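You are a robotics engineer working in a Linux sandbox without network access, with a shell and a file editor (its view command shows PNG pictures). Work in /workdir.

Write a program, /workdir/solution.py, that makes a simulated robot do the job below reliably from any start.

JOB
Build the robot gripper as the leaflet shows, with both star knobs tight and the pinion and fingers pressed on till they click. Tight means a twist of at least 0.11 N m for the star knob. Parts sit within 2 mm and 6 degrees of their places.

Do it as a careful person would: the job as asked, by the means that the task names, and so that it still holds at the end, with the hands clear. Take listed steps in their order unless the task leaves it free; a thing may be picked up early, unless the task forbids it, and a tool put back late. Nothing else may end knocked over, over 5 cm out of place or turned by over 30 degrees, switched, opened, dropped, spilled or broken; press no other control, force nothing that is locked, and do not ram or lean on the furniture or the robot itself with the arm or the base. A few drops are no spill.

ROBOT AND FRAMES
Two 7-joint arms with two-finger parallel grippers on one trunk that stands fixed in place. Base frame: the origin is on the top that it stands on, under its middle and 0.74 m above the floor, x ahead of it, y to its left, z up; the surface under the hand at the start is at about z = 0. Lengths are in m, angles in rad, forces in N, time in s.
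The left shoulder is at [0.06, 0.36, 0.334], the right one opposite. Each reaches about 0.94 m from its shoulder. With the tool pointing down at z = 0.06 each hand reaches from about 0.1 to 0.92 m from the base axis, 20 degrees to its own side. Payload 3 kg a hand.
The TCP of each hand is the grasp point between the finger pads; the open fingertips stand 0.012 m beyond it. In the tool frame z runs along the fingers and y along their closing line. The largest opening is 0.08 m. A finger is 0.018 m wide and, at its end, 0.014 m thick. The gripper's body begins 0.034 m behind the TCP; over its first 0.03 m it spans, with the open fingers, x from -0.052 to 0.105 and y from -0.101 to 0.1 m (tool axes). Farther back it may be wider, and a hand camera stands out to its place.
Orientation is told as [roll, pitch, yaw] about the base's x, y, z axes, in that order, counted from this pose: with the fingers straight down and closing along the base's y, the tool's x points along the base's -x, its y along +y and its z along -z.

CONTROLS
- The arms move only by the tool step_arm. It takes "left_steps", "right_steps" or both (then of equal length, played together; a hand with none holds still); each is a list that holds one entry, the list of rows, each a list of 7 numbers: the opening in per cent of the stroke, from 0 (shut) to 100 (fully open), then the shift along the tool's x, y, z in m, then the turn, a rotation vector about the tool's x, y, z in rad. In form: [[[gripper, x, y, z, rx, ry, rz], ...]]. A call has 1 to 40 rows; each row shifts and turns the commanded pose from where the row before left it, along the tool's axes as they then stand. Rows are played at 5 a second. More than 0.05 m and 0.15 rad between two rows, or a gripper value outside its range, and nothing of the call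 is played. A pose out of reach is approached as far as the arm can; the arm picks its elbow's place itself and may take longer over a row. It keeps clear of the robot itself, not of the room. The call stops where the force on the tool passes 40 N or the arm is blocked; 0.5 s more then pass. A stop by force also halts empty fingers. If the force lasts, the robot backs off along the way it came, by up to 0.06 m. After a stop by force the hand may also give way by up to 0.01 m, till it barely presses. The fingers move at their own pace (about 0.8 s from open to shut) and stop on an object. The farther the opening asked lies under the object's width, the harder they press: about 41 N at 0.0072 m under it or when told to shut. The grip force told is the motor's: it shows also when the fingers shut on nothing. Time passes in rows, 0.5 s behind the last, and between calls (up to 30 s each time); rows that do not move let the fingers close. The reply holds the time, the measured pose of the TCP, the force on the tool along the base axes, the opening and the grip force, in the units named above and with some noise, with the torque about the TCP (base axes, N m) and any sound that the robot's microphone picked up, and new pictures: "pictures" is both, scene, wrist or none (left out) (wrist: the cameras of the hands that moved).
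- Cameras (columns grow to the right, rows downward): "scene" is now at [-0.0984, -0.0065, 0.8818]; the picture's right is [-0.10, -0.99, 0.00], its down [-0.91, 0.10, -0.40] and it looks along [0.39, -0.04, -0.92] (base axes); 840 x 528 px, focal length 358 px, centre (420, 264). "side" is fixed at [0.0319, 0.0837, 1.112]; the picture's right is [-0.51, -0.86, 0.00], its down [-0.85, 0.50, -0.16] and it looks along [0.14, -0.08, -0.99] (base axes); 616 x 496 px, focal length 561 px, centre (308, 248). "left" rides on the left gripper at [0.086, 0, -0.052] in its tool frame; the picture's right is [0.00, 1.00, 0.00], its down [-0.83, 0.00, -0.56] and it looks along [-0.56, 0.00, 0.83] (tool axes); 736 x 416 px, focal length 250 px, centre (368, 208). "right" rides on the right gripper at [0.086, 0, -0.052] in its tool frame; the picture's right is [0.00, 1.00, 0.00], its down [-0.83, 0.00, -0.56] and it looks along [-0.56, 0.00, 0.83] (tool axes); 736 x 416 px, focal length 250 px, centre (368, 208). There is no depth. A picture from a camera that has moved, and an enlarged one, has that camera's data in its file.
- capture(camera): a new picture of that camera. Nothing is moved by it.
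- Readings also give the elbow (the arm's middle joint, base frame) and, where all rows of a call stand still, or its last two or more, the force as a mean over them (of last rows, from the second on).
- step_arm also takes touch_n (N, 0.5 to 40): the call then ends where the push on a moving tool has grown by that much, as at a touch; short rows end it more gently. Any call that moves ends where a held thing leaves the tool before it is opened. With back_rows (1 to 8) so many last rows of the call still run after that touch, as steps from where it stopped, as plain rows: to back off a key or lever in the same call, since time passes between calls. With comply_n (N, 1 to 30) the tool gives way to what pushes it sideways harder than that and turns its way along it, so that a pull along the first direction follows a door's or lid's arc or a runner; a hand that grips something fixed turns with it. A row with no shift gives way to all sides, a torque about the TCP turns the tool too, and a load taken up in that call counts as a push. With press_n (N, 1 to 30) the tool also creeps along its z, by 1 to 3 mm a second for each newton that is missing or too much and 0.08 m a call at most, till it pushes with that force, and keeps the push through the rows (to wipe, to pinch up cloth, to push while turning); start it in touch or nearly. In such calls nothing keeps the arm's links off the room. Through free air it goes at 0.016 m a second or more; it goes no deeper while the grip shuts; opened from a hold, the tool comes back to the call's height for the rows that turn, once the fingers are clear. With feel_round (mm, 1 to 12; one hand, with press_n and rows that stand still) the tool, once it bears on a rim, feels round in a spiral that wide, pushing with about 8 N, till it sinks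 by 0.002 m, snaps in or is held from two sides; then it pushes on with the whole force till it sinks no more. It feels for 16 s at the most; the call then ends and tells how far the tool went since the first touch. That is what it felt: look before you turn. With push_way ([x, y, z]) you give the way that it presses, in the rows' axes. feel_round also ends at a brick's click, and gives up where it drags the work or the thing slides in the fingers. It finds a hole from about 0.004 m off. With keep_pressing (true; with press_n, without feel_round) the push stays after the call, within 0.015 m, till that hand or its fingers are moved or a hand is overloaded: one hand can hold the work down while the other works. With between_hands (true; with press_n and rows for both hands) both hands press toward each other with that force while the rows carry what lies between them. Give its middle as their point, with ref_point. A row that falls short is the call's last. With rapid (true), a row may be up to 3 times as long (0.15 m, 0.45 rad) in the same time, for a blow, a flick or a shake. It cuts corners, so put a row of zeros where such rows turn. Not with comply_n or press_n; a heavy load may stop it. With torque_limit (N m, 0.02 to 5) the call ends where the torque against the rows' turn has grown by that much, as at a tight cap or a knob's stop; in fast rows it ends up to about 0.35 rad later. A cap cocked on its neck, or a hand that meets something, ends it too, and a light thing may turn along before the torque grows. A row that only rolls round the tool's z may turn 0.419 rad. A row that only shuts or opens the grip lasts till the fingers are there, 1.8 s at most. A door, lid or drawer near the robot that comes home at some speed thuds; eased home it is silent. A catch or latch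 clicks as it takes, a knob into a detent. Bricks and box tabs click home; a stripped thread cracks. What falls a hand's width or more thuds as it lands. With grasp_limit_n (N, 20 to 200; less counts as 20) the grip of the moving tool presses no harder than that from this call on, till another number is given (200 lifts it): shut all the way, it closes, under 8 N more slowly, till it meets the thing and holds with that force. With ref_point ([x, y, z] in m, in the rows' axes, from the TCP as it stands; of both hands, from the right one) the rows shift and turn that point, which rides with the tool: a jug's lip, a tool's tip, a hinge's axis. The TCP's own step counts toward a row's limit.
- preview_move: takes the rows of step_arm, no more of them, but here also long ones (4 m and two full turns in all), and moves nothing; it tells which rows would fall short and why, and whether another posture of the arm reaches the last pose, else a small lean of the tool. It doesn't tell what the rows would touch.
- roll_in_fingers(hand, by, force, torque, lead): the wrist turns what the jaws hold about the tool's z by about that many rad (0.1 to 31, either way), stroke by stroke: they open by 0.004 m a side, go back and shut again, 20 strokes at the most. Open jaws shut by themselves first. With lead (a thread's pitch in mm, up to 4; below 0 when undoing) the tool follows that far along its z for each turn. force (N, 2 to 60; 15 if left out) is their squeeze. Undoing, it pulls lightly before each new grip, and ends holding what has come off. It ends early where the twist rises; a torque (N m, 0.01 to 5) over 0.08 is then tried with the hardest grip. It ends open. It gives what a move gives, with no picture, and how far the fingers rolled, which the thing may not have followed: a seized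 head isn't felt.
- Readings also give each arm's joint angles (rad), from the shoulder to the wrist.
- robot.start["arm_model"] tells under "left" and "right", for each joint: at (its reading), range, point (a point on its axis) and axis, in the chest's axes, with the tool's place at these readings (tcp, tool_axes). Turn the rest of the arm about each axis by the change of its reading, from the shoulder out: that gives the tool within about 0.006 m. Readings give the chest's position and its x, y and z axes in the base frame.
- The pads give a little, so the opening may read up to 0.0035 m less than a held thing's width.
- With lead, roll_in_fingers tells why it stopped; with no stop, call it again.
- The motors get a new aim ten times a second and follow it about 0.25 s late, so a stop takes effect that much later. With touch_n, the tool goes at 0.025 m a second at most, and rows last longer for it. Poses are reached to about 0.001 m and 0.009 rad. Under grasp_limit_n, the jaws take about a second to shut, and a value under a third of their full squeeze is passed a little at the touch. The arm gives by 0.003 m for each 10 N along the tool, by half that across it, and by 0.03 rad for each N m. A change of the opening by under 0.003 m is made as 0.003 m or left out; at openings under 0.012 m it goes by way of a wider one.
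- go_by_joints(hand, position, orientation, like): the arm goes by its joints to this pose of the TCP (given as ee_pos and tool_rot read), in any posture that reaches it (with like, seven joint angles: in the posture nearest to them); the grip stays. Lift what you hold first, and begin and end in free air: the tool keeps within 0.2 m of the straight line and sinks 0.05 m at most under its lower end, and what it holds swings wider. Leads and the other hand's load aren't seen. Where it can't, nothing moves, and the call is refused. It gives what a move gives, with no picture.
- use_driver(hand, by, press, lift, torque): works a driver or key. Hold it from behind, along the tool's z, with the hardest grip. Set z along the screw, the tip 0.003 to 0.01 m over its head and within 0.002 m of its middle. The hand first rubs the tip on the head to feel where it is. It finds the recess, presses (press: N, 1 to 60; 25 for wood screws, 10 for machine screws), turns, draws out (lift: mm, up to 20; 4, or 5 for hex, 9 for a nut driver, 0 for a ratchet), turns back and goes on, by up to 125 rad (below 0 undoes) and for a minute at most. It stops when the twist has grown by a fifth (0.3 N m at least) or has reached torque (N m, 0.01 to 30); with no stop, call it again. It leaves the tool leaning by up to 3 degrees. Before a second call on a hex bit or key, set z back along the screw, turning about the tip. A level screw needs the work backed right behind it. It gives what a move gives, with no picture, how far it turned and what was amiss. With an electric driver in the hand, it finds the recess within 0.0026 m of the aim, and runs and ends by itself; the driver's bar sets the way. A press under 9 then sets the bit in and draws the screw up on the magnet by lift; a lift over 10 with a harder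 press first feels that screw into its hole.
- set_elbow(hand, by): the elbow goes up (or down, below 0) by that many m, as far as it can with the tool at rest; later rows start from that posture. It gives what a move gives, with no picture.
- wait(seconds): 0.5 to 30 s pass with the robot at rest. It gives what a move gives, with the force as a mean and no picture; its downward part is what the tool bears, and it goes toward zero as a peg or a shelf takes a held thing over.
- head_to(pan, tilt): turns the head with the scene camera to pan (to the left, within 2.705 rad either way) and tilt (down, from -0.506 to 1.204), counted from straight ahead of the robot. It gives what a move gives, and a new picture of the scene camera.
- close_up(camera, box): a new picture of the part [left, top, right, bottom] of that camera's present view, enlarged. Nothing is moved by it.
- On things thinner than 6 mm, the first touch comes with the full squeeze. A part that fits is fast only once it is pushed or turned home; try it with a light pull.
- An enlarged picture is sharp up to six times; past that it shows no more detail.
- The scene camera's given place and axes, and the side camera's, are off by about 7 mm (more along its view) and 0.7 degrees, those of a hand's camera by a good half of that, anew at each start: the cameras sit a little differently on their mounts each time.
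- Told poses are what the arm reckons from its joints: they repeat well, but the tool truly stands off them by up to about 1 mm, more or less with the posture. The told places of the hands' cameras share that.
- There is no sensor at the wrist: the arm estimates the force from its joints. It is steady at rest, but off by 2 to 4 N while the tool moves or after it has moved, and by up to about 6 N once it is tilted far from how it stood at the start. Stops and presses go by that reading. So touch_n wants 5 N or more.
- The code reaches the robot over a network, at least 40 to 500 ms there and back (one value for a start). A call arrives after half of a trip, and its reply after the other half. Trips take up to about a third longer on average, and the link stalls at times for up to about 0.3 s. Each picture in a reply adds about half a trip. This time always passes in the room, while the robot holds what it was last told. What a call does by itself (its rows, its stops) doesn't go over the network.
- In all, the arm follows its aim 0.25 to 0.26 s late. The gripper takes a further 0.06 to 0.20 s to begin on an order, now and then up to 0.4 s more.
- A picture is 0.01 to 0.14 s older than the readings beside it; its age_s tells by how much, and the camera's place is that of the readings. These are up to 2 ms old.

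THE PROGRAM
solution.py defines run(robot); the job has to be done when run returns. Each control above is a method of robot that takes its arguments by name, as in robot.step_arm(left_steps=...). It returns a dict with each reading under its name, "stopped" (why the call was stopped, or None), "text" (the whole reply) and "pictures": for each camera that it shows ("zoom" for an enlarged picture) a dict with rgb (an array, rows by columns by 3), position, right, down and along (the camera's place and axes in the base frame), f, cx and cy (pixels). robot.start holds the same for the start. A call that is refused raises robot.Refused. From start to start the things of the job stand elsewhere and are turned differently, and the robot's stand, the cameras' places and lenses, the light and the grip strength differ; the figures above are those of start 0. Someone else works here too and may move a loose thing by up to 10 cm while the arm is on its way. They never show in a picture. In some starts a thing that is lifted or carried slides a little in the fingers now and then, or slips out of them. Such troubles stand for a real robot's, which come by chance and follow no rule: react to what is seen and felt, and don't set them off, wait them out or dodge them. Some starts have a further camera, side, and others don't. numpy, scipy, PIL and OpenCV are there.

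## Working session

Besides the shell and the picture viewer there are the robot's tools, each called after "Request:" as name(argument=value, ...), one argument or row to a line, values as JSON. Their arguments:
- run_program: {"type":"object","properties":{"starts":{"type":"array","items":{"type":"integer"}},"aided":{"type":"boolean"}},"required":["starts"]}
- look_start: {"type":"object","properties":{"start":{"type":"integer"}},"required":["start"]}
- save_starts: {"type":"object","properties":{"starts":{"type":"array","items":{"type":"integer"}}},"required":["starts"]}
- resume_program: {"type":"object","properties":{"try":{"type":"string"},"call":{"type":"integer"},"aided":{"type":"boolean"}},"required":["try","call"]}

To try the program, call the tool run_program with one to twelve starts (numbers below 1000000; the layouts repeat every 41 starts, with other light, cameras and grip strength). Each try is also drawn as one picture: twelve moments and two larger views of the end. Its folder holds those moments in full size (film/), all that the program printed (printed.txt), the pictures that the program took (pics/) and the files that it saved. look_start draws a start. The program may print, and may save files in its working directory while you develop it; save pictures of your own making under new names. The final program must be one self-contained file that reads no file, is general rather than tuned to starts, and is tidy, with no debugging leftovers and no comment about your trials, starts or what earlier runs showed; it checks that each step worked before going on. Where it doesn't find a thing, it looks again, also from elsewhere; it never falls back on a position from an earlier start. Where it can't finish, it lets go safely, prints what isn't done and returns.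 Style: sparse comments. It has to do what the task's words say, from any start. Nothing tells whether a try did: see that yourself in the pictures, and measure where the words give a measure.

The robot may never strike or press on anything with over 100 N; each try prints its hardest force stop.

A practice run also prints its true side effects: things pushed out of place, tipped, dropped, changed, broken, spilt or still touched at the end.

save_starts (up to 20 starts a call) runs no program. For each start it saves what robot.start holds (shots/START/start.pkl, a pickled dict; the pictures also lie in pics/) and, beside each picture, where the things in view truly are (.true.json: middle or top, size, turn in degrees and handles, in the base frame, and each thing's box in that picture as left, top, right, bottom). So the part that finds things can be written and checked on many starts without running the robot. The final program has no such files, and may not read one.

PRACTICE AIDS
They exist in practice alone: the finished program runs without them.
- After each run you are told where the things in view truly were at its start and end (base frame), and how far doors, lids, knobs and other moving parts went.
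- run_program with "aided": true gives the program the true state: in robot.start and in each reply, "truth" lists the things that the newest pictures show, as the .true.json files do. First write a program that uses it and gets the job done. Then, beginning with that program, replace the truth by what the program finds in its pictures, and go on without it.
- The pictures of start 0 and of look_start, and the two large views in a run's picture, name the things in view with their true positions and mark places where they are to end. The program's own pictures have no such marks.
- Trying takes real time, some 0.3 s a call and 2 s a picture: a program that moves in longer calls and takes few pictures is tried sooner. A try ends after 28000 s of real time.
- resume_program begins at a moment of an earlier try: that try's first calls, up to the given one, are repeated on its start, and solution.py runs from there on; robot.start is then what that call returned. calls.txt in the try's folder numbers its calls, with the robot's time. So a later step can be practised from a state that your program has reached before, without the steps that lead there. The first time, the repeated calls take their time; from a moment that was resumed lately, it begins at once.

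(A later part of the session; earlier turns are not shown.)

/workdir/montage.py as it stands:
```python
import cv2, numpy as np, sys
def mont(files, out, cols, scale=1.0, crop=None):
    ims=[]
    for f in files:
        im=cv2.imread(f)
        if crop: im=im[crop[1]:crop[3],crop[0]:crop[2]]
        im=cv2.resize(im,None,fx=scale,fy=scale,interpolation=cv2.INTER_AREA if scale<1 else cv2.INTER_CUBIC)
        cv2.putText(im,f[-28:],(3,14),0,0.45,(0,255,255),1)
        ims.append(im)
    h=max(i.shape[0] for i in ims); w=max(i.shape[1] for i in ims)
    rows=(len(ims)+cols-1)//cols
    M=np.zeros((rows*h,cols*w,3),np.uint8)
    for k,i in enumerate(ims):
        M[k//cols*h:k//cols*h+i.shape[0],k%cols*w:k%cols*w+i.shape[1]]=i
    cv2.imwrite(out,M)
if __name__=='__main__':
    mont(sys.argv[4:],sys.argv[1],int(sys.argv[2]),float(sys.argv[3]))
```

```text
truly, at the end (base frame, m): gripper body middle [0.419, 0.181, 0.03], turned -119.0 degrees; servo middle [0.424, 0.19, 0.025], turned -119.0 degrees; slotted cover middle [0.419, 0.181, 0.05], turned -119.0 degrees; toothed rack middle [0.404, 0.189, 0.048], turned -120.0 degrees; spacer middle [0.388, 0.125, 0.039], turned 30.0 degrees; finger tip middle [0.389, 0.027, 0.014], turned -98.0 degrees; toothed rack middle [0.434, 0.172, 0.048], turned 61.0 degrees; spacer middle [0.451, 0.236, 0.039], turned 9.0 degrees; finger tip middle [0.39, -0.02, 0.014], turned 131.0 degrees; pinion middle [0.419, 0.181, 0.044], turned 83.0 degrees; star knob middle [0.387, 0.125, 0.059], turned 57.0 degrees; gripper finger middle [0.457, 0.082, 0.007], turned 70.0 degrees; star knob middle [0.428, 0.208, 0.059], turned 49.0 degrees; gripper finger middle [0.313, -0.051, 0.007], turned -55.0 degrees; carton of orange filament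 middle [0.46, -0.426, 0.105], turned -85.0 degrees; thumb nut middle [0.3, 0.56, 0.007], turned -90.0 degrees
 was dropped') 
[423] search knob [0.428 0.208 0.   ]
[515] TROUBLE Trouble('no knob is to be seen') 
[522] search knob None
[611] TROUBLE Trouble('no knob is to be seen') 
[618] search knob None
[708] TROUBLE Trouble('no knob is to be seen') 
[715] search knob None
[805] TROUBLE Trouble('no knob is to be seen') 
[812] search knob None
[901] TROUBLE Trouble('no knob is to be seen') 
[908] search knob None
[998] TROUBLE Trouble('no knob is to be seen') 
[1005] search knob None
[1094] TROUBLE Trouble('no knob is to be seen') 
[1101] search knob None
[1191] TROUBLE Trouble('no knob is to be seen') 
[1198] search knob None
[1288] TROUBLE Trouble('no knob is to be seen') 
[1295] search knob None
[1385] TROUBLE Trouble('no knob is to be seen') 
[1392] search knob None
[1482] TROUBLE Trouble('no knob is to be seen') 
[1489] search knob None
[1579] TROUBLE Trouble('no knob is to be seen') 
[1586] search knob None
Traceback (most recent call last):
  File "solution.py", line 2365, in run
    trouble = job.persist(step)
  File "solution.py", line 2328, in persist
    step()
    ~~~~^^
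  File "solution.py", line 2227, in fit
    self.mount(n)
    ~~~~~~~~~~^^^
  File "solution.py", line 2157, in mount
    arm = self.fetch(n)
  File "solution.py", line 2037, in fetch
    self.seek(kind)
    ~~~~~~~~~^^^^^^
  File "solution.py", line 1892, in seek
    self.search(kind, near if place is None else place)
    ~~~~~~~~~~~^^^^^^^^^^^^^^^^^^^^^^^^^^^^^^^^^^^^^^^^
  File "solution.py", line 1459, in search
    self.scan(camera, view, cells, [kind])
    ~~~~~~~~~^^^^^^^^^^^^^^^^^^^^^^^^^^^^^
  File "solution.py", line 1390, in scan
    picture = self.link.zoom(camera, corners[best], size)
  File "solution.py", line 1055, in zoom
    return self.call("close_up", camera=camera, box=[*corner.tolist(), *(corner + size).tolist()])["pictures"]["zoom"]
           ~~~~~~~~~^^^^^^^^^^^^^^^^^^^^^^^^^^^^^^^^^^^^^^^^^^^^^^^^^^^^^^^^^^^^^^^^^^^^^^^^^^^^^^
  File "solution.py", line 1051, in call
    trace(control, arguments, reply)  #DEV
    ~~~~~^^^^^^^^^^^^^^^^^^^^^^^^^^^
  File "solution.py", line 2394, in trace
    if _S["calls"] > _S["cap"]: raise SystemError("too many calls")
                                ^^^^^^^^^^^^^^^^^^^^^^^^^^^^^^^^^^^
SystemError: too many calls

start 63: the program ran to its end; ended at 2920 s after 1409 calls; force stops 1, the hardest at 40 N; side effects: none; picture: runs/032_start63/film.png
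truly, at the start (base frame, m): gripper body middle [0.143, -0.067, 0.03], turned -169.0 degrees; servo middle [0.028, -0.176, 0.021], turned 135.0 degrees; slotted cover middle [0.382, -0.297, 0.015], turned -90.0 degrees; toothed rack middle [0.215, 0.076, 0.018], turned 64.0 degrees; spacer middle [0.252, -0.124, 0.009], turned 67.0 degrees; finger tip middle [0.309, -0.226, 0.014], turned -9.0 degrees; toothed rack middle [0.383, -0.024, 0.018], turned -48.0 degrees; spacer middle [0.143, 0.136, 0.009], turned 61.0 degrees; finger tip middle [0.354, -0.191, 0.014], turned 170.0 degrees; pinion middle [0.318, 0.201, 0.004], turned 97.0 degrees; star knob middle [0.226, -0.347, 0.007], turned 176.0 degrees; gripper finger middle [0.284, 0.011, 0.007], turned -140.0 degrees; star knob middle [0.106, -0.154, 0.007], turned 53.0 degrees; gripper finger middle [0.322, -0.115, 0.007], turned 58.0 degrees; leaflet middle [0.575, -0.033, 0.133], turned -90.0 degrees; carton of orange filament middle [0.41, -0.576, 0.105], turned -85.0 degrees
truly, at the end (base frame, m): gripper body middle [0.299, 0.039, 0.03], turned 151.0 degrees; servo middle [0.308, 0.034, 0.025], turned 151.0 degrees; slotted cover middle [0.299, 0.039, 0.05], turned -29.0 degrees; toothed rack middle [0.308, 0.054, 0.048], turned 150.0 degrees; spacer middle [0.355, 0.008, 0.039], turned -175.0 degrees; finger tip middle [0.309, -0.226, 0.014], turned -9.0 degrees; toothed rack middle [0.291, 0.024, 0.048], turned -29.0 degrees; spacer middle [0.243, 0.07, 0.039], turned 98.0 degrees; finger tip middle [0.354, -0.191, 0.014], turned 170.0 degrees; pinion middle [0.3, 0.039, 0.044], turned 151.0 degrees; star knob middle [0.282, 0.219, 0.01], turned -60.0 degrees; gripper finger middle [0.199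, -0.059, 0.028], turned 30.0 degrees; star knob middle [0.243, 0.071, 0.059], turned 14.0 degrees; gripper finger middle [0.322, -0.115, 0.007], turned 58.0 degrees; carton of orange filament middle [0.41, -0.576, 0.105], turned -85.0 degrees; carton of grey filament middle [0.41, -0.57, 0.035], turned -92.0 degrees
[27] site [ 0.143 -0.067  0.031] -2.97 None
[42] site [0.4   0.08  0.031] 2.09 5.6
[55] site [0.4   0.2   0.031] 1.57 1.0839890066050786
[90] drops [11, 12, 13]
[143] TROUBLE Lost('the rack slipped out of the right hand') 
[144] search rack [ 0.401 -0.048  0.   ]
[227] TROUBLE Trouble('the spacer slid in the jaws') 
[245] TROUBLE Trouble('the spacer slid in the jaws') 
[394] TROUBLE Lost('the knob slipped out of the right hand') 
[395] search knob [ 0.415 -0.062  0.   ]
[443] TROUBLE Lost('the knob slipped out of the right hand') 
[449] search knob [0.359 0.18  0.   ]
[475] TROUBLE Lost("the knob isn't where it was") 
[480] search knob [0.28 0.22 0.  ]
[487] TROUBLE Lost("the knob isn't where it was") 
[492] search knob [0.282 0.219 0.   ]
[499] TROUBLE Lost("the knob isn't where it was") 
[505] search knob None
[599] TROUBLE Trouble('no knob is to be seen') 
[606] search knob None
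[699] TROUBLE Trouble('no knob is to be seen') 
[706] search knob None
[801] TROUBLE Trouble('no knob is to be seen') 
[808] search knob None
[903] TROUBLE Trouble('no knob is to be seen') 
[910] search knob None
[1004] TROUBLE Trouble('no knob is to be seen') 
[1011] search knob None
[1105] TROUBLE Trouble('no knob is to be seen') 
[1112] search knob None
[1206] TROUBLE Trouble('no knob is to be seen') 
[1213] search knob None
[1307] TROUBLE Trouble('no knob is to be seen') 
[1314] search knob None
[1407] TROUBLE Trouble('no knob is to be seen') 
Stopped, since no knob is to be seen. Not done: fitting a knob, tightening a knob, fitting a finger, fitting a finger, fitting a tip, fitting a tip.

start 68: the program crashed; ended at 3278 s after 1601 calls; force stops 0; side effects: none; picture: runs/032_start68/film.png
truly, at the start (base frame, m): gripper body middle [0.189, 0.042, 0.03], turned -7.0 degrees; servo middle [0.437, -0.011, 0.021], turned -58.0 degrees; slotted cover middle [0.425, -0.135, 0.015], turned -90.0 degrees; toothed rack middle [0.412, 0.173, 0.018], turned 101.0 degrees; spacer middle [0.34, -0.065, 0.009], turned 119.0 degrees; finger tip middle [0.348, 0.038, 0.014], turned 127.0 degrees; toothed rack middle [0.306, 0.122, 0.018], turned -32.0 degrees; spacer middle [0.505, 0.272, 0.009], turned 99.0 degrees; finger tip middle [0.162, -0.116, 0.014], turned -49.0 degrees; pinion middle [0.337, 0.345, 0.004], turned 64.0 degrees; star knob middle [0.093, -0.055, 0.007], turned 180.0 degrees; gripper finger middle [0.499, -0.174, 0.007], turned -62.0 degrees; star knob middle [0.329, -0.266, 0.007], turned -37.0 degrees; gripper finger middle [0.278, -0.036, 0.007], turned -170.0 degrees; leaflet middle [0.624, 0.05, 0.133], turned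 -90.0 degrees; carton of orange filament middle [0.46, -0.426, 0.105], turned -85.0 degrees
truly, at the end (base frame, m): gripper body middle [0.337, 0.219, 0.03], turned 60.0 degrees; servo middle [0.332, 0.211, 0.025], turned 59.0 degrees; slotted cover middle [0.337, 0.22, 0.05], turned -120.0 degrees; toothed rack middle [0.322, 0.228, 0.048], turned -120.0 degrees; spacer middle [0.369, 0.274, 0.039], turned 109.0 degrees; finger tip middle [0.348, 0.038, 0.014], turned 127.0 degrees; toothed rack middle [0.351, 0.211, 0.048], turned 59.0 degrees; spacer middle [0.304, 0.164, 0.039], turned 158.0 degrees; finger tip middle [0.162, -0.116, 0.014], turned -49.0 degrees; pinion middle [0.337, 0.219, 0.044], turned 127.0 degrees; star knob middle [0.369, 0.275, 0.059], turned -164.0 degrees; gripper finger middle [0.499, -0.174, 0.007], turned -62.0 degrees; star knob middle [0.328, 0.228, 0.059], turned 30.0 degrees; gripper finger middle [0.278, -0.036, 0.007], turned -170.0 degrees; thumb nut middle [0.3, 0.56, 0.007], turned -90.0 degrees; thumb nut middle [0.24, 0.56, 0.007], turned -90.0 degrees
spacer [ 0.317 -0.053  0.   ]
[565] TROUBLE Trouble('no spacer is to be seen') 
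[637] DROP over seat knob
[717] TROUBLE Lost("the knob isn't where it was") 
[718] search knob [ 0.327 -0.261  0.   ]
[815] TROUBLE Trouble('no knob is to be seen') 
[844] DROP knob [  2.9  11.9 117. ]
[846] TROUBLE Lost('the knob was dropped') 
[854] search knob [0.328 0.228 0.   ]
[947] TROUBLE Trouble('no knob is to be seen') 
[954] search knob None
[967] TROUBLE Lost("the knob isn't where it was") 
[973] search knob None
[1064] TROUBLE Trouble('no knob is to be seen') 
[1071] search knob None
[1162] TROUBLE Trouble('no knob is to be seen') 
[1169] search knob None
[1261] TROUBLE Trouble('no knob is to be seen') 
[1268] search knob None
[1359] TROUBLE Trouble('no knob is to be seen') 
[1366] search knob None
[1458] TROUBLE Trouble('no knob is to be seen') 
[1465] search knob None
[1557] TROUBLE Trouble('no knob is to be seen') 
[1564] search knob None
Traceback (most recent call last):
  File "solution.py", line 2365, in run
    trouble = job.persist(step)
  File "solution.py", line 2328, in persist
    step()
    ~~~~^^
  File "solution.py", line 2227, in fit
    self.mount(n)
    ~~~~~~~~~~^^^
  File "solution.py", line 2157, in mount
    arm = self.fetch(n)
  File "solution.py", line 2037, in fetch
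    self.seek(kind)
    ~~~~~~~~~^^^^^^
  File "solution.py", line 1892, in seek
    self.search(kind, near if place is None else place)
    ~~~~~~~~~~~^^^^^^^^^^^^^^^^^^^^^^^^^^^^^^^^^^^^^^^^
  File "solution.py", line 1458, in search
    for camera, view, cells in self.lookouts(near):
                               ~~~~~~~~~~~~~^^^^^^
  File "solution.py", line 1452, in lookouts
    yield arm.hand, arm.wide(), around(P)
                    ~~~~~~~~^^
  File "solution.py", line 1191, in wide
    return self.view(self.link.call("capture", camera=self.hand)["pictures"][self.hand])
                     ~~~~~~~~~~~~~~^^^^^^^^^^^^^^^^^^^^^^^^^^^^^
  File "solution.py", line 1051, in call
    trace(control, arguments, reply)  #DEV
    ~~~~~^^^^^^^^^^^^^^^^^^^^^^^^^^^
  File "solution.py", line 2394, in trace
    if _S["calls"] > _S["cap"]: raise SystemError("too many calls")
                                ^^^^^^^^^^^^^^^^^^^^^^^^^^^^^^^^^^^
SystemError: too many calls

start 69: the program ran to its end; ended at 188 s after 57 calls; force stops 0; side effects: none; picture: runs/032_start69/film.png
truly, at the start (base frame, m): gripper body middle [0.304, 0.157, 0.03], turned 73.0 degrees; servo middle [0.112, 0.025, 0.021], turned -21.0 degrees; slotted cover middle [0.321, -0.235, 0.015], turned -91.0 degrees; toothed rack middle [0.401, 0.183, 0.018], turned -110.0 degrees; spacer middle [0.082, 0.156, 0.009], turned -53.0 degrees; finger tip middle [0.184, -0.092, 0.014], turned -119.0 degrees; toothed rack middle [0.292, 0.008, 0.018], turned 4.0 degrees; spacer middle [0.276, -0.038, 0.009], turned -136.0 degrees; finger tip middle [0.153, -0.209, 0.014], turned -146.0 degrees; pinion middle [0.107, -0.175, 0.004], turned -57.0 degrees; star knob middle [0.17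, -0.15, 0.007], turned -35.0 degrees; gripper finger middle [0.011, -0.142, 0.007], turned -93.0 degrees; star knob middle [0.128, -0.063, 0.007], turned 156.0 degrees; gripper finger middle [0.252, -0.11, 0.007], turned -136.0 degrees; leaflet middle [0.533, -0.083, 0.133], turned -90.0 degrees
truly, at the end (base frame, m): gripper body middle [0.38, 0.281, 0.03], turned -150.0 degrees; servo middle [0.112, 0.025, 0.021], turned -21.0 degrees; slotted cover middle [0.321, -0.235, 0.015], turned -91.0 degrees; toothed rack middle [0.401, 0.183, 0.018], turned -110.0 degrees; spacer middle [0.082, 0.156, 0.009], turned -53.0 degrees; finger tip middle [0.184, -0.092, 0.014], turned -119.0 degrees; toothed rack middle [0.292, 0.008, 0.018], turned 4.0 degrees; spacer middle [0.276, -0.038, 0.009], turned -136.0 degrees; finger tip middle [0.153, -0.209, 0.014], turned -146.0 degrees; pinion middle [0.107, -0.175, 0.004], turned -57.0 degrees; star knob middle [0.17, -0.15, 0.007], turned -35.0 degrees; gripper finger middle [0.011, -0.142, 0.007], turned -93.0 degrees; star knob middle [0.128, -0.063, 0.007], turned 156.0 degrees; gripper finger middle [0.252, -0.11, 0.007], turned -136.0 degrees; carton of orange filament middle [0.36, -0.526, 0.105], turned -85.0 degrees; carton of grey filament middle [0.36, -0.52, 0.035], turned -92.0 degrees
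[27] site [0.304 0.157 0.03 ] 1.27 5.6
[40] site [0.38  0.28  0.031] -2.62 1.2430169971016762
[43] TROUBLE Trouble('the right arm was stopped on its way') 
[43] site [0.38  0.28  0.031] -2.62 1.2430169971016762
[44] TROUBLE Trouble('the right arm was stopped on its way') 
[44] site [0.38  0.28  0.031] -2.62 1.2430169971016762
[45] TROUBLE Trouble('the right arm was stopped on its way') 
[45] site [0.38  0.28  0.031] -2.62 1.2430169971016762
[46] TROUBLE Trouble('the right arm was stopped on its way') 
[46] site [0.38  0.28  0.031] -2.62 1.2430169971016762
[47] TROUBLE Trouble('the right arm was stopped on its way') 
[47] site [0.38  0.28  0.031] -2.62 1.2430169971016762
[48] TROUBLE Trouble('the right arm was stopped on its way') 
[48] site [0.38  0.28  0.031] -2.62 1.2430169971016762
[49] TROUBLE Trouble('the right arm was stopped on its way') 
[49] site [0.38  0.28  0.031] -2.62 1.2430169971016762
[50] TROUBLE Trouble('the right arm was stopped on its way') 
[50] site [0.38  0.28  0.031] -2.62 1.2430169971016762
[51] TROUBLE Trouble('the right arm was stopped on its way') 
[51] site [0.38  0.28  0.031] -2.62 1.2430169971016762
[52] TROUBLE Trouble('the right arm was stopped on its way') 
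[52] site [0.38  0.28  0.031] -2.62 1.2430169971016762
[53] TROUBLE Trouble('the right arm was stopped on its way') 
[53] site [0.38  0.28  0.031] -2.62 1.2430169971016762
[54] TROUBLE Trouble('the right arm was stopped on its way') 
[54] site [0.38  0.28  0.031] -2.62 1.2430169971016762
[55] TROUBLE Trouble('the right arm was stopped on its way') 
[55] site [0.38  0.28  0.031] -2.62 1.2430169971016762
[56] TROUBLE Trouble('the right arm was stopped on its way') 
Stopped, since the right arm was stopped on its way. Not done: finding the kit, fitting a servo, fitting a pinion, fitting a rack, fitting a rack, fitting a spacer, fitting a spacer, fitting a cover, fitting a knob, tightening a knob, fitting a knob, tightening a knob, fitting a finger, fitting a finger, fitting a tip, fitting a tip.

start 70: the program ran to its end; ended at 1855 s after 1436 calls; force stops 0; side effects: none; picture: runs/032_start70/film.png
truly, at the start (base frame, m): gripper body middle [0.287, 0.095, 0.03], turned -57.0 degrees; servo middle [0.219, -0.26, 0.021], turned -178.0 degrees; slotted cover middle [0.428, -0.335, 0.015], turned -96.0 degrees; toothed rack middle [0.525, 0.09, 0.018], turned 52.0 degrees; spacer middle [0.356, -0.078, 0.009], turned 123.0 degrees; finger tip middle [0.181, -0.184, 0.014], turned -70.0 degrees; toothed rack middle [0.287, -0.187, 0.018], turned 89.0 degrees; spacer middle [0.484, -0.149, 0.009], turned -57.0 degrees; finger tip middle [0.25, -0.49, 0.014], turned -58.0 degrees; pinion middle [0.294, -0.073, 0.004], turned -172.0 degrees; star knob middle [0.213, -0.103, 0.007], turned 155.0 degrees; gripper finger middle [0.322, -0.145, 0.008], turned -155.0 degrees; star knob middle [0.168, 0.058, 0.007], turned 5.0 degrees;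 gripper finger middle [0.174, -0.524, 0.007], turned 133.0 degrees; leaflet middle [0.614, -0.183, 0.133], turned -90.0 degrees; thumb nut middle [0.3, 0.36, 0.007], turned -90.0 degrees
truly, at the end (base frame, m): gripper body middle [0.337, 0.079, 0.03], turned -91.0 degrees; servo middle [0.337, 0.089, 0.025], turned -91.0 degrees; slotted cover middle [0.428, -0.335, 0.015], turned -96.0 degrees; toothed rack middle [0.525, 0.09, 0.018], turned 52.0 degrees; spacer middle [0.356, -0.078, 0.009], turned 123.0 degrees; finger tip middle [0.181, -0.184, 0.014], turned -70.0 degrees; toothed rack middle [0.287, -0.187, 0.018], turned 89.0 degrees; spacer middle [0.484, -0.149, 0.009], turned -57.0 degrees; finger tip middle [0.25, -0.49, 0.014], turned -58.0 degrees; pinion middle [0.358, 0.062, 0.039], turned -61.0 degrees; star knob middle [0.213, -0.103, 0.007], turned 155.0 degrees; gripper finger middle [0.322, -0.145, 0.008], turned -155.0 degrees; star knob middle [0.168, 0.058, 0.007], turned 5.0 degrees; gripper finger middle [0.174, -0.524, 0.007], turned 133.0 degrees; carton of orange filament middle [0.46, -0.626, 0.105], turned -85.0 degrees; carton of grey filament middle [0.46, -0.62, 0.035], turned -92.0 degrees
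[27] site [0.287 0.095 0.031] -0.98 5.6
[40] site [0.34  0.08  0.031] -1.57 1.1242387491781192
[65] drops [2, 8, 11]
[71] TROUBLE Trouble('the right arm finds no free way') 
[109] DROP pinion [ 8.4  4.4 99.5]
[111] TROUBLE Lost('the pinion was dropped') 
[116] search pinion [0.342 0.068 0.   ]
[214] TROUBLE Trouble('no pinion is to be seen') 
[220] search pinion None
[315] TROUBLE Trouble('no pinion is to be seen') 
[321] search pinion None
[415] TROUBLE Trouble('no pinion is to be seen') 
[421] search pinion None
[515] TROUBLE Trouble('no pinion is to be seen') 
[521] search pinion None
[616] TROUBLE Trouble('no pinion is to be seen') 
[622] search pinion None
[717] TROUBLE Trouble('no pinion is to be seen') 
[723] search pinion None
[819] TROUBLE Trouble('no pinion is to be seen') 
[825] search pinion None
[922] TROUBLE Trouble('no pinion is to be seen') 
[928] search pinion None
[1024] TROUBLE Trouble('no pinion is to be seen') 
[1030] search pinion None
[1126] TROUBLE Trouble('no pinion is to be seen') 
[1132] search pinion None
[1228] TROUBLE Trouble('no pinion is to be seen') 
[1234] search pinion None
[1329] TROUBLE Trouble('no pinion is to be seen') 
[1335] search pinion None
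[1429] TROUBLE Trouble('no pinion is to be seen') 
Stopped, since no pinion is to be seen. Not done: fitting a pinion, fitting a rack, fitting a rack, fitting a spacer, fitting a spacer, fitting a cover, fitting a knob, tightening a knob, fitting a knob, tightening a knob, fitting a finger, fitting a finger, fitting a tip, fitting a tip.

start 72: the program ran to its end; ended at 1826 s after 778 calls; force stops 0; side effects: none; picture: runs/032_start72/film.png
truly, at the start (base frame, m): gripper body middle [0.373, -0.03, 0.03], turned 154.0 degrees; servo middle [0.384, 0.165, 0.021], turned 160.0 degrees; slotted cover middle [0.425, -0.235, 0.015], turned -90.0 degrees; toothed rack middle [0.459, 0.236, 0.018], turned -100.0 degrees; spacer middle [0.391, 0.076, 0.009], turned -159.0 degrees; finger tip middle [0.148, -0.17, 0.014], turned 123.0 degrees; toothed rack middle [0.162, 0.031, 0.018], turned -81.0 degrees; spacer middle [0.204, -0.063, 0.009], turned -50.0 degrees; finger tip middle [0.268, -0.117, 0.014], turned 84.0 degrees; pinion middle [0.254, 0.269, 0.004], turned -42.0 degrees; star knob middle [0.491, -0.154, 0.007], turned -128.0 degrees; gripper finger middle [0.294, -0.245, 0.007], turned 4.0 degrees; star knob middle [0.319, -0.365, 0.007], turned 82.0 degrees; gripper finger middle [0.124, -0.085, 0.007], turned -18.0 degrees; leaflet middle [0.626, -0.092, 0.133], turned -91.0 degrees; carton of orange filament middle [0.46, -0.526, 0.105], turned -85.0 degrees
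truly, at the end (base frame, m): gripper body middle [0.305, 0.019, 0.03], turned 89.0 degrees; servo middle [0.305, 0.01, 0.025], turned 88.0 degrees; slotted cover middle [0.305, 0.019, 0.05], turned -91.0 degrees; toothed rack middle [0.322, 0.019, 0.048], turned 89.0 degrees; spacer middle [0.306, 0.083, 0.039], turned -161.0 degrees; finger tip middle [0.304, -0.009, 0.1], turned -91.0 degrees; toothed rack middle [0.287, 0.021, 0.048], turned -91.0 degrees; spacer middle [0.303, -0.045, 0.039], turned -98.0 degrees; finger tip middle [0.42, 0.181, 0.007], turned -60.0 degrees; pinion middle [0.305, 0.02, 0.044], turned -70.0 degrees; star knob middle [0.306, 0.083, 0.059], turned 127.0 degrees; gripper finger middle [0.295, -0.009, 0.082], turned -91.0 degrees; star knob middle [0.303, -0.045, 0.059], turned -42.0 degrees; gripper finger middle [0.315, 0.049, 0.082], turned 89.0 degrees; carton of orange filament middle [0.46, -0.526, 0.105], turned -85.0 degrees; gearbox cover middle [0.4, 0.575, 0.012], turned -85.0 degrees
[26] site [ 0.373 -0.03   0.03 ] 2.68 5.6
[39] site [0.3   0.02  0.031] 1.57 1.305318109974547
[66] drops [1, 3, 10, 12, 13]
[69] DROP servo [ 37.7  13.1 101.8]
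[71] TROUBLE Lost('the servo was dropped') 
[76] search servo [0.287 0.057 0.   ]
[167] DROP over seat rack
[273] TROUBLE Trouble('the knob slid in the jaws') 
[490] TROUBLE Lost('the finger slipped out of the right hand') 
[491] search finger [ 0.281 -0.209  0.   ]
[529] DROP over seat finger
[595] TROUBLE Trouble("the finger doesn't go in") 
[609] TROUBLE Lost('the finger slipped out of the right hand') 
[615] search finger [0.419 0.199 0.   ]
[678] DROP tip [ 34.1   0.7 173.8]
[700] DROP tip [ 26.3 -10.9 174.2]
[702] TROUBLE Lost('the tip was dropped') 
[707] search tip [0.316 0.045 0.   ]
The gripper is built.
```

```bash
cd /workdir; lg(){ awk -v a=$2 -v b=$3 '{n=substr($1,2)+0} n>=a && n<=b' runs/$1/log.txt | grep -v "stops so far: [0-9]*, the hardest at [0-9]* N$" | cut -c1-230; }; echo 69; lg 032_start69 39 45; echo 72; lg 032_start72 700 778 | grep -v "rows\|swing\|  low\|refit"
```

```text
69
[39 t132]    rows 2 miss [-0.1 -0.1  0.   0.   0.   0. ] F [-1.   1.7 -0.6] w 0.0679
[40 t133]    rows 3 miss [ 0.2  0.3  0.1 -2.  -0.  -0. ] F [ 0.6  1.2 -1.6] w 0.0679
[40 t133] site [0.38  0.28  0.031] -2.62 1.2430169971016762
[41 t137]    swing left [ 0.16 -0.25  0.1  -2.62  0.02  2.12 -1.17] miss 0.006 0.9 
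[42 t139]    swing left [ 0.7  -0.45  0.   -2.35  0.    1.4  -0.8 ] miss 0.025 0.6 
[43 t142]       > go_by_joints {'hand': 'right'} the right wrist leant on something, up to 232 N | hardest press of base, trunk or arm so far: 31 N | stops so far: 1 | stopped (right hand): the arm was blocked (hand on something o
[43 t142]    swing right [ 0.15  0.13  0.07 -1.79 -0.06  1.66  1.1 ] miss 0.278 168.8 stopped (right hand): the arm was blocked (hand on something outside); the commanded pose is now the measured one
[43 t142] TROUBLE Trouble('the right arm was stopped on its way') 
[43 t142] site [0.38  0.28  0.031] -2.62 1.2430169971016762
[44 t146]       > go_by_joints {'hand': 'right'} the right wrist leant on something, up to 39 N | hardest press of base, trunk or arm so far: 34 N | stops so far: 2 | stopped (right hand): the arm was blocked (hand on something ou
[44 t146]    swing right [ 0.42  0.3   0.11 -1.62 -0.07  1.75  1.21] miss 0.524 320.9 stopped (right hand): the arm was blocked (hand on something outside); the commanded pose is now the measured one
[44 t146] TROUBLE Trouble('the right arm was stopped on its way') 
[44 t146] site [0.38  0.28  0.031] -2.62 1.2430169971016762
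[45 t150]       > go_by_joints {'hand': 'right'} the right wrist leant on something, up to 37 N | hardest press of base, trunk or arm so far: 36 N | stops so far: 3 | stopped (right hand): the arm was blocked (hand on something ou
[45 t150]    swing right [ 0.43  0.32  0.12 -1.6  -0.07  1.76  1.22] miss 0.535 337.6 stopped (right hand): the arm was blocked (hand on something outside); the commanded pose is now the measured one
[45 t150] TROUBLE Trouble('the right arm was stopped on its way') 
[45 t150] site [0.38  0.28  0.031] -2.62 1.2430169971016762
72
[700 t1689] DROP tip [ 26.3 -10.9 174.2]
[702 t1692] TROUBLE Lost('the tip was dropped') 
[705 t1694]   sight tip 0.42 [534, 309]
[707 t1699]   sight tip 0.55 [248, 118]
[707 t1699]   stray 534 248 gap 144.6 [-77.   13.3 110.5]
[707 t1699]   stray 534 118 gap 0.7 [-170.8    8.2    8.5]
[707 t1699]   stray 309 248 gap 0.8 [-68.7 128.3   7.5]
[707 t1699]   stray 309 118 gap 48.1 [-52.9  41.1 110.5]
[707 t1699] search tip [0.316 0.045 0.   ]
[710 t1702]   seen tip 0.8 [ 0.176 -0.046  0.007] up [1. 0. 0.] -106
[710 t1702]   seen tip 0.78 [ 0.294 -0.15   0.007] up [1. 0. 0.] -111
[711 t1702]   seen tip 0.81 [ 0.176 -0.046  0.007] up [1. 0. 0.] -106
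[711 t1702]   shift tip 103 241 6 [np.float64(8.1), np.float64(8.2), np.float64(9.6), np.float64(8.1), np.float64(8.7)]
[714 t1716] identify tip left [np.float64(0.92), np.float64(0.92)] [-1.  -0.7 -0. ] up [1. 0. 0.] z 7.3
[718 t1722]   shut tip 0.0198 0.74 [ 0.   0.1 -0.  -0.4  0.  -0. ] hold [-0.2 -0.2  0.1 -2.6 -0.8  2.4]
[722 t1731]       > step_arm {'touch_n': 6} stopped in row 11 (left hand): the force on the tool changed by as much as was asked; the commanded pose now lies on the row's line, as far along as the tool got
[722 t1731]   put tip [0.4 1.1 0.4 3.7 1.4 2.7] height -0.3 [-2.8  0.1  3.5]
[724 t1733]   shift tip 103 228 5 [np.float64(10.7), np.float64(10.3), np.float64(10.2), np.float64(11.7), np.float64(11.1)]
[727 t1739] identify tip left [np.float64(0.91), np.float64(0.91)] [0.5 0.4 0.1] up [1. 0. 0.] z 7.4
[731 t1745]   shut tip 0.0198 0.73 [ 0.  -0.1 -0.   5.6  0.   0. ] hold [-0.2 -0.  -0.   4.  -2.   1.6]
[736 t1757]   put tip [ 0.1  0.2  0.5  1.1 -4.4  1.4] height -0.4 [-1.1 -0.3  4.4]
[738 t1759]   shift tip 103 348 5 [np.float64(3.3), np.float64(3.2), np.float64(4.8), np.float64(4.8), np.float64(3.5)]
[741 t1767] identify tip left [np.float64(0.86), np.float64(0.86)] [0.6 0.4 0.2] up [1. 0. 0.] z 7.5
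[745 t1773]   shut tip 0.0198 0.63 [ 0.   1.   0.7 35.7  0.   0. ] hold [ 0.8  0.8  0.4 32.5  0.4  1.6]
[751 t1786]       > step_arm {'touch_n': 6} stopped in row 10 (left hand): the force on the tool changed by as much as was asked; the commanded pose now lies on the row's line, as far along as the tool got
[751 t1786]   put tip [-0.3 -0.9 -0.9  0.1  2.8  2.5] height 0.5 [-1.8 -0.5  1.9]
[755 t1790] identify tip left [np.float64(0.9), np.float64(0.9)] [-1.5 -1.4  0. ] up [0. 0. 1.] z 0.0
[759 t1797]   shut tip 0.0202 0.77 [0.1 0.  0.  0.  0.  0.5] hold [ 0.  -0.1  0.5 -0.8  2.8 -0.5]
[762 t1800] identify body left [np.float64(0.55)] [-0.5 -0.   0.3] up [0. 0. 1.] z -1.1
[762 t1800]   member finger 0.56 [-0.1 -0.2  0.   0.   0.   0. ]
[764 t1804]   held tip 0.71 0.73 0.0 [-0.1  0.   0.1 -0.3  4.2 -1. ] w 0.0202
[767 t1809]       > step_arm {'touch_n': 12} stopped in row 7 (left hand): the force on the tool changed by as much as was asked; the commanded pose now lies on the row's line, as far along as the tool got
[767 t1809]   in tip 0 0 [ 0.3  0.5 21.1  3.2 -1.2  3.7] [-1.9  1.7  1.7]
[769 t1814]   in tip 1.2 0 [-0.9 -0.4  0.6 -6.8 -2.2 -5.3] [-0.4  1.4  4.2]
[770 t1817]   press tip 16 107.2 [ 0.8  2.  16.4] 0.0202
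[774 t1820] identify body left [np.float64(0.56)] [ 0.2  0.2 -1. ] up [0. 0. 1.] z -1.8
[774 t1820]   member tip 0.83 [    1.1    -0.2     1.5    -0.     -0.  -3136.6]
```

```bash
cd /workdir; for s in 56 57 59 60 61 68 70 72 55 58 63; do echo "== $s"; grep "sight\|stray\|take off\|DROP" runs/032_start$s/log.txt | head -9 | cut -c1-130; done; python montage.py /tmp/m.png 4 0.52 $(for s in 56 57 59 60 61 68 70 72; do ls runs/032_start$s/s*fallen_*.jpg | head -2; done)
```

```text
== 56
[143 t324] DROP rack [ 26.9 -13.2 114.1]
[148 t330]   sight rack 0.65 [359]
[150 t335]   sight rack 0.6 [662]
[150 t335]   stray 359 662 gap 11.6 [111.2 -28.4  21.3]
[393 t1011]   sight knob 0.52 [131]
[398 t1021]   sight knob 0.55 [160, 162]
[398 t1021]   stray 131 160 gap 175.9 [ 55.6  22.  108.8]
[398 t1021]   stray 131 162 gap 137.4 [-52.1 126.7 108.8]
[418 t1054] DROP knob [ 26.7  -8.4 116.5]
== 57
[40 t98]   sight servo 0.63 [257, 94, 447, 186]
[42 t102]   sight servo 0.59 [87, 450, 329, 182, 159, 119, 96]
[42 t102]   stray 257 87 gap 151.8 [ 11.5  41.8 109. ]
[42 t102]   stray 257 450 gap 157.0 [-66.2  31.3 109. ]
[42 t102]   stray 257 329 gap 109.9 [ 7.8 30.1 71. ]
[42 t102]   stray 257 182 gap 124.3 [ 40.3  30.5 101. ]
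[42 t102]   stray 257 159 gap 92.1 [ -4.2  54.9 109. ]
[42 t102]   stray 257 119 gap 55.5 [20.1 74.6 78. ]
[42 t102]   stray 257 96 gap 0.1 [68.9 90.7  6. ]
== 59
[77 t161] DROP over seat servo
[255 t425] DROP knob [-18.1   4.  116.6]
[260 t430]   sight knob 0.38 [446, 177]
[262 t434]   sight knob 0.42 [273, 179, 116]
[262 t434]   stray 446 273 gap 189.5 [-22.3 -71.7 110.5]
[262 t434]   stray 446 179 gap 142.1 [ 21.1 -73.3 110.5]
[262 t434]   stray 446 116 gap 127.3 [  13.  -104.1  110.5]
[262 t434]   stray 177 273 gap 100.3 [-82.4 -10.4 110.5]
[262 t434]   stray 177 179 gap 0.2 [-17.6   3.9  66.5]
== 60
[66 t161] DROP servo [-26.5   8.  101.8]
[71 t166]   sight servo 0.52 [55, 57, 149, 124, 121, 142, 147, 213, 166, 1702, 232, 62]
[73 t171]   sight servo 0.62 [3954, 1289, 270, 3036, 72]
[73 t171]   stray 55 3954 gap 213.1 [102.2  -6.6 109. ]
[73 t171]   stray 55 1289 gap 166.1 [ 23.4 -18.1 109. ]
[73 t171]   stray 55 270 gap 188.3 [-73.  -48.3 109. ]
[73 t171]   stray 55 3036 gap 161.2 [ 82.5  84.1 109. ]
[73 t171]   stray 55 72 gap 60.2 [-40.5 187.4   4. ]
[73 t171]   stray 57 3954 gap 197.4 [102.3  -6.7 109. ]
== 61
[84 t216] DROP servo [ 19.7  11.9 101.6]
[89 t221]   sight servo 0.54 [159, 311, 117, 107]
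[91 t225]   sight servo 0.6 [909, 695, 282]
[91 t225]   stray 159 909 gap 96.1 [-53.5  76.7 109.2]
[91 t225]   stray 159 695 gap 100.7 [70.3 -8.5 51.2]
[91 t225]   stray 159 282 gap 2.4 [-5.5  1.2 32.2]
[91 t225]   stray 311 909 gap 136.5 [-37.   62.4 109.2]
[91 t225]   stray 311 695 gap 4.9 [101.6 -29.8   4.2]
[91 t225]   stray 311 282 gap 47.1 [ 16.4   2.  109.2]
== 68
[200 t462] DROP pinion [-10.3   5.2  99.8]
[205 t468]   sight pinion 0.44 [260]
[207 t473]   sight pinion 0.51 [183]
[207 t473]   stray 260 183 gap 0.2 [-20.6  70.6   3.9]
[266 t584] DROP rack [  5.3   2.2 114.2]
[271 t591]   sight rack 0.44 [700]
[273 t596]   sight rack 0.47 [523]
[273 t596]   stray 700 523 gap 1.6 [  3.2 120.7   4.1]
[637 t1306] DROP over seat knob
== 70
[109 t242] DROP pinion [ 8.4  4.4 99.5]
[114 t247]   sight pinion 0.53 [306]
[116 t251]   sight pinion 0.59 [331]
[116 t251]   stray 306 331 gap 0.5 [17.6 20.8 36.7]
[218 t374]   sight pinion 0.61 [523]
[220 t379]   sight pinion 0.6 [305]
[220 t379]   stray 523 305 gap 1.9 [17.8 19.7 37.4]
[319 t498]   sight pinion 0.6 [527]
[321 t503]   sight pinion 0.59 [307]
== 72
[69 t158] DROP servo [ 37.7  13.1 101.8]
[74 t164]   sight servo 0.43 [190, 192, 336, 191, 292, 161, 413, 1072]
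[76 t168]   sight servo 0.58 [369, 996, 465]
[76 t168]   stray 190 369 gap 1.1 [-131.3   32.4   11.2]
[76 t168]   stray 190 996 gap 101.8 [-22.3  24.7 109.2]
[76 t168]   stray 190 465 gap 106.7 [-32.8 -19.6 109.2]
[76 t168]   stray 192 369 gap 133.9 [-63.3   7.2 109.2]
[76 t168]   stray 192 996 gap 96.9 [-11.9 -23.3   4.2]
[76 t168]   stray 192 465 gap 9.8 [  -8.3 -107.5    4.2]
== 55
[556 t1650] DROP finger [  5.9  -3.4 144.2]
[561 t1656]   sight finger 0.58 [324]
[563 t1661]   sight finger 0.53 [529]
[563 t1661]   stray 324 529 gap 4.9 [ 6.1 -5.3 71.2]
[570 t1680] take off finger [ 6.2 -9.4 71.2] 46.4 got 0.0339 miss [-0.4  0.1 -4.5]
[659 t1852] DROP over seat tip
== 58
[67 t156]   sight servo 0.66 [354, 306, 258]
[69 t160]   sight servo 0.59 [827, 204, 299, 331, 69, 84, 63, 98, 164, 158]
[69 t160]   stray 354 827 gap 185.1 [-12.5  69.4 109. ]
[69 t160]   stray 354 204 gap 127.1 [-69.2   8.6 109. ]
[69 t160]   stray 354 299 gap 91.2 [-67.6 -44.7 109. ]
[69 t160]   stray 354 331 gap 154.5 [-78.5 -93.4 109. ]
[69 t160]   stray 354 69 gap 0.2 [-154.9    5.1    6. ]
[69 t160]   stray 354 84 gap 142.8 [-98.  -49.9 109. ]
[69 t160]   stray 354 63 gap 32.5 [-99.7 -26.5 109. ]
== 63
[447 t1162]   sight knob 0.5 []
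[449 t1169]   sight knob 0.58 [76, 75]
[478 t1239]   sight knob 0.57 [91, 75, 96]
[480 t1246]   sight knob 0.49 [96]
[480 t1246]   stray 91 96 gap 2.3 [  96.5 -144.2   17.6]
[480 t1246]   stray 75 96 gap 88.9 [ 40.4 -63.4 110.6]
[480 t1246]   stray 96 96 gap 250.7 [-24.3  11.1 110.6]
[490 t1270]   sight knob 0.43 [251]
[492 t1277]   sight knob 0.48 [703]
```

```bash
cd /workdir; grep -n "bulky\|refit" runs/032_start69/log.txt | head | cut -c1-150; grep -l "leant" runs/0[23]*/log.txt; python - <<'EOF'
import cv2
im=cv2.imread('/workdir/runs/032_start69/film.png'); print(im.shape)
EOF
ls runs/032_start69/pics | head -20; ls runs/032_start69/film
```

```text
7:[8 t11]   refit carton 1.07 [ -6.   0. -30.]
8:[8 t11] bulky carton True 1.07 [ 0.348 -0.514] -2
9:[8 t11]   refit leaflet 0.92 [  0.  -4. -10.]
10:[8 t11] bulky leaflet False 0.96 [0.41  0.709] -1
11:[8 t11]   refit leaflet 0.94 [-7. -8. -5.]
12:[8 t11] bulky leaflet True 0.9 [ 0.423 -0.082] 0
13:[8 t11]   refit leaflet 0.6 [ -4. -12.   0.]
14:[8 t11] bulky leaflet False 0.62 [0.626 0.275] 0
15:[8 t11]   refit leaflet 0.56 [0. 2. 0.]
16:[8 t11] bulky leaflet True 0.6 [ 0.61  -0.452] 0
runs/032_start69/log.txt
(1000, 1280, 3)
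000_left.json
000_left.png
000_right.json
000_right.png
000_scene.json
000_scene.png
000_side.json
000_side.png
007_scene.json
007_scene.png
008_left.json
008_left.png
009_right.json
009_right.png
010_zoom.json
010_zoom.png
012_zoom.json
012_zoom.png
014_zoom.json
014_zoom.png
00_0s.png
01_11s.png
02_25s.png
03_38s.png
04_57s.png
05_76s.png
06_108s.png
07_124s.png
08_137s.png
09_156s.png
10_176s.png
11_188s.png
```

View /tmp/m.png

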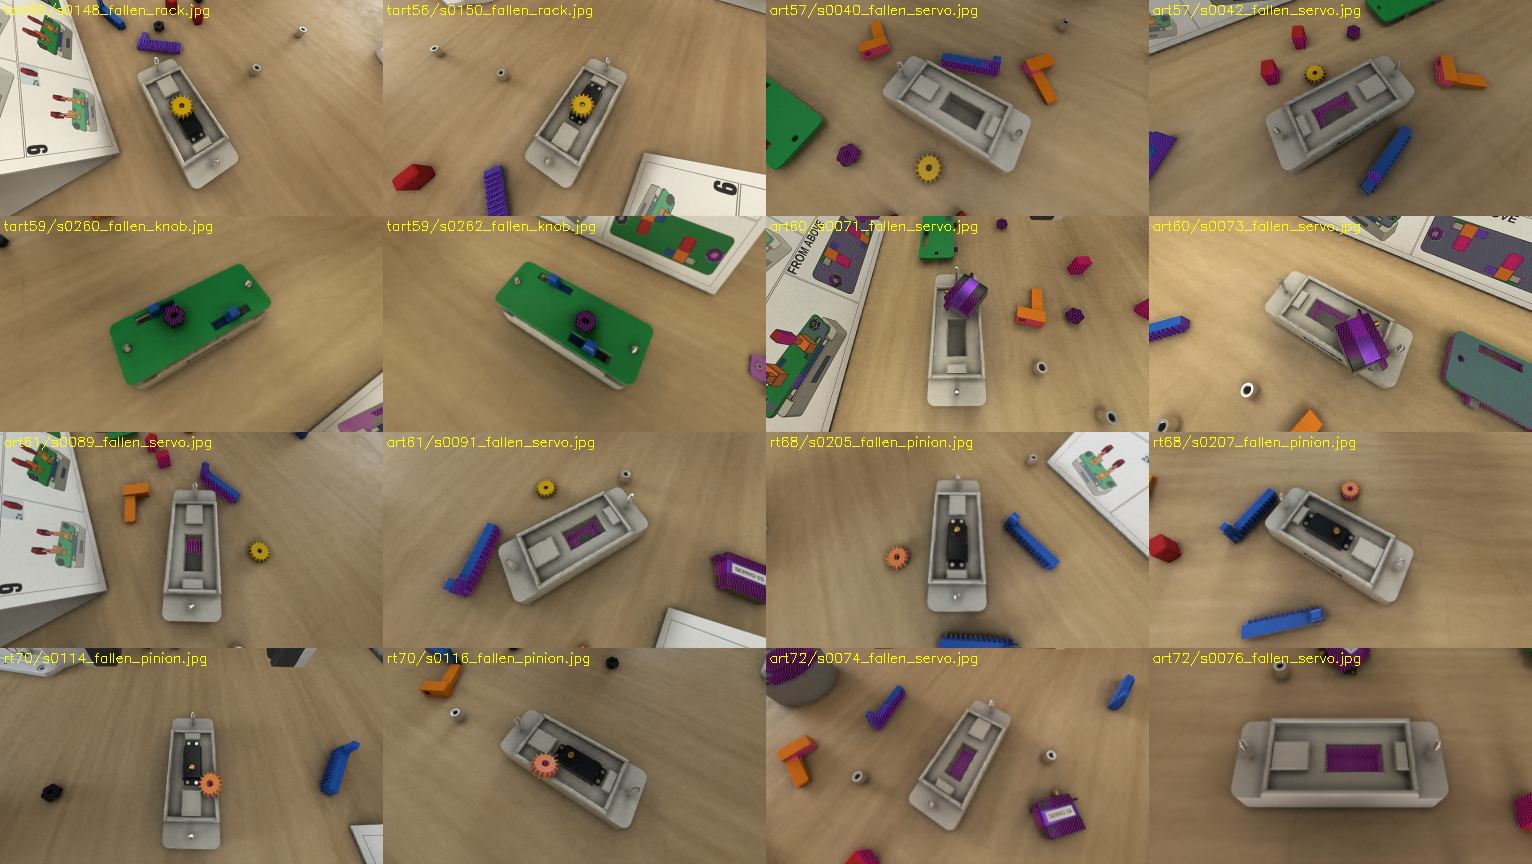

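```bash
cd /workdir/runs/032_start69; python ../../montage.py /tmp/m2.png 2 0.8 film/08_137s.png film/09_156s.png pics/007_scene.png pics/008_left.png; grep "^\[43 " log.txt | head -1 | cut -c1-420; sed -n 1,6p log.txt | cut -c1-150; sed -n '/^\[3[0-9] /p' log.txt | grep -i "refit\|identify" | cut -c1-150
```

```text
[43 t142]       > go_by_joints {'hand': 'right'} the right wrist leant on something, up to 232 N | hardest press of base, trunk or arm so far: 31 N | stops so far: 1 | stopped (right hand): the arm was blocked (hand on something outside); the commanded pose is now the measured one
[0 t0] ## finding the kit
[1 t1]    rows 2 miss [ 0.6 -0.1  0.5 -0.  -1.   0. ] F [ 0.3  1.3 -2. ] w 0.08
[2 t3]    rows 4 miss [ 0.8 -0.2  0.4  0.  -2.   0. ] F [ 1.3 -0.3  1.2] w 0.08
[3 t5]    swing left [ 0.7  -0.45  0.   -2.35  0.    1.4  -0.8 ] miss 0.023 0.7 
[4 t7]    swing right [-0.19 -0.3   0.05 -2.26  0.01  1.71  1.  ] miss 0.008 0.8 
[5 t9]    swing right [-0.7  -0.45  0.   -2.35  0.    1.4   0.8 ] miss 0.023 0.8 
[30 t110] identify body left [np.float64(0.72), np.float64(0.6)] [-0.1 -0.  -0. ] up [0. 0. 1.] z -0.4
```

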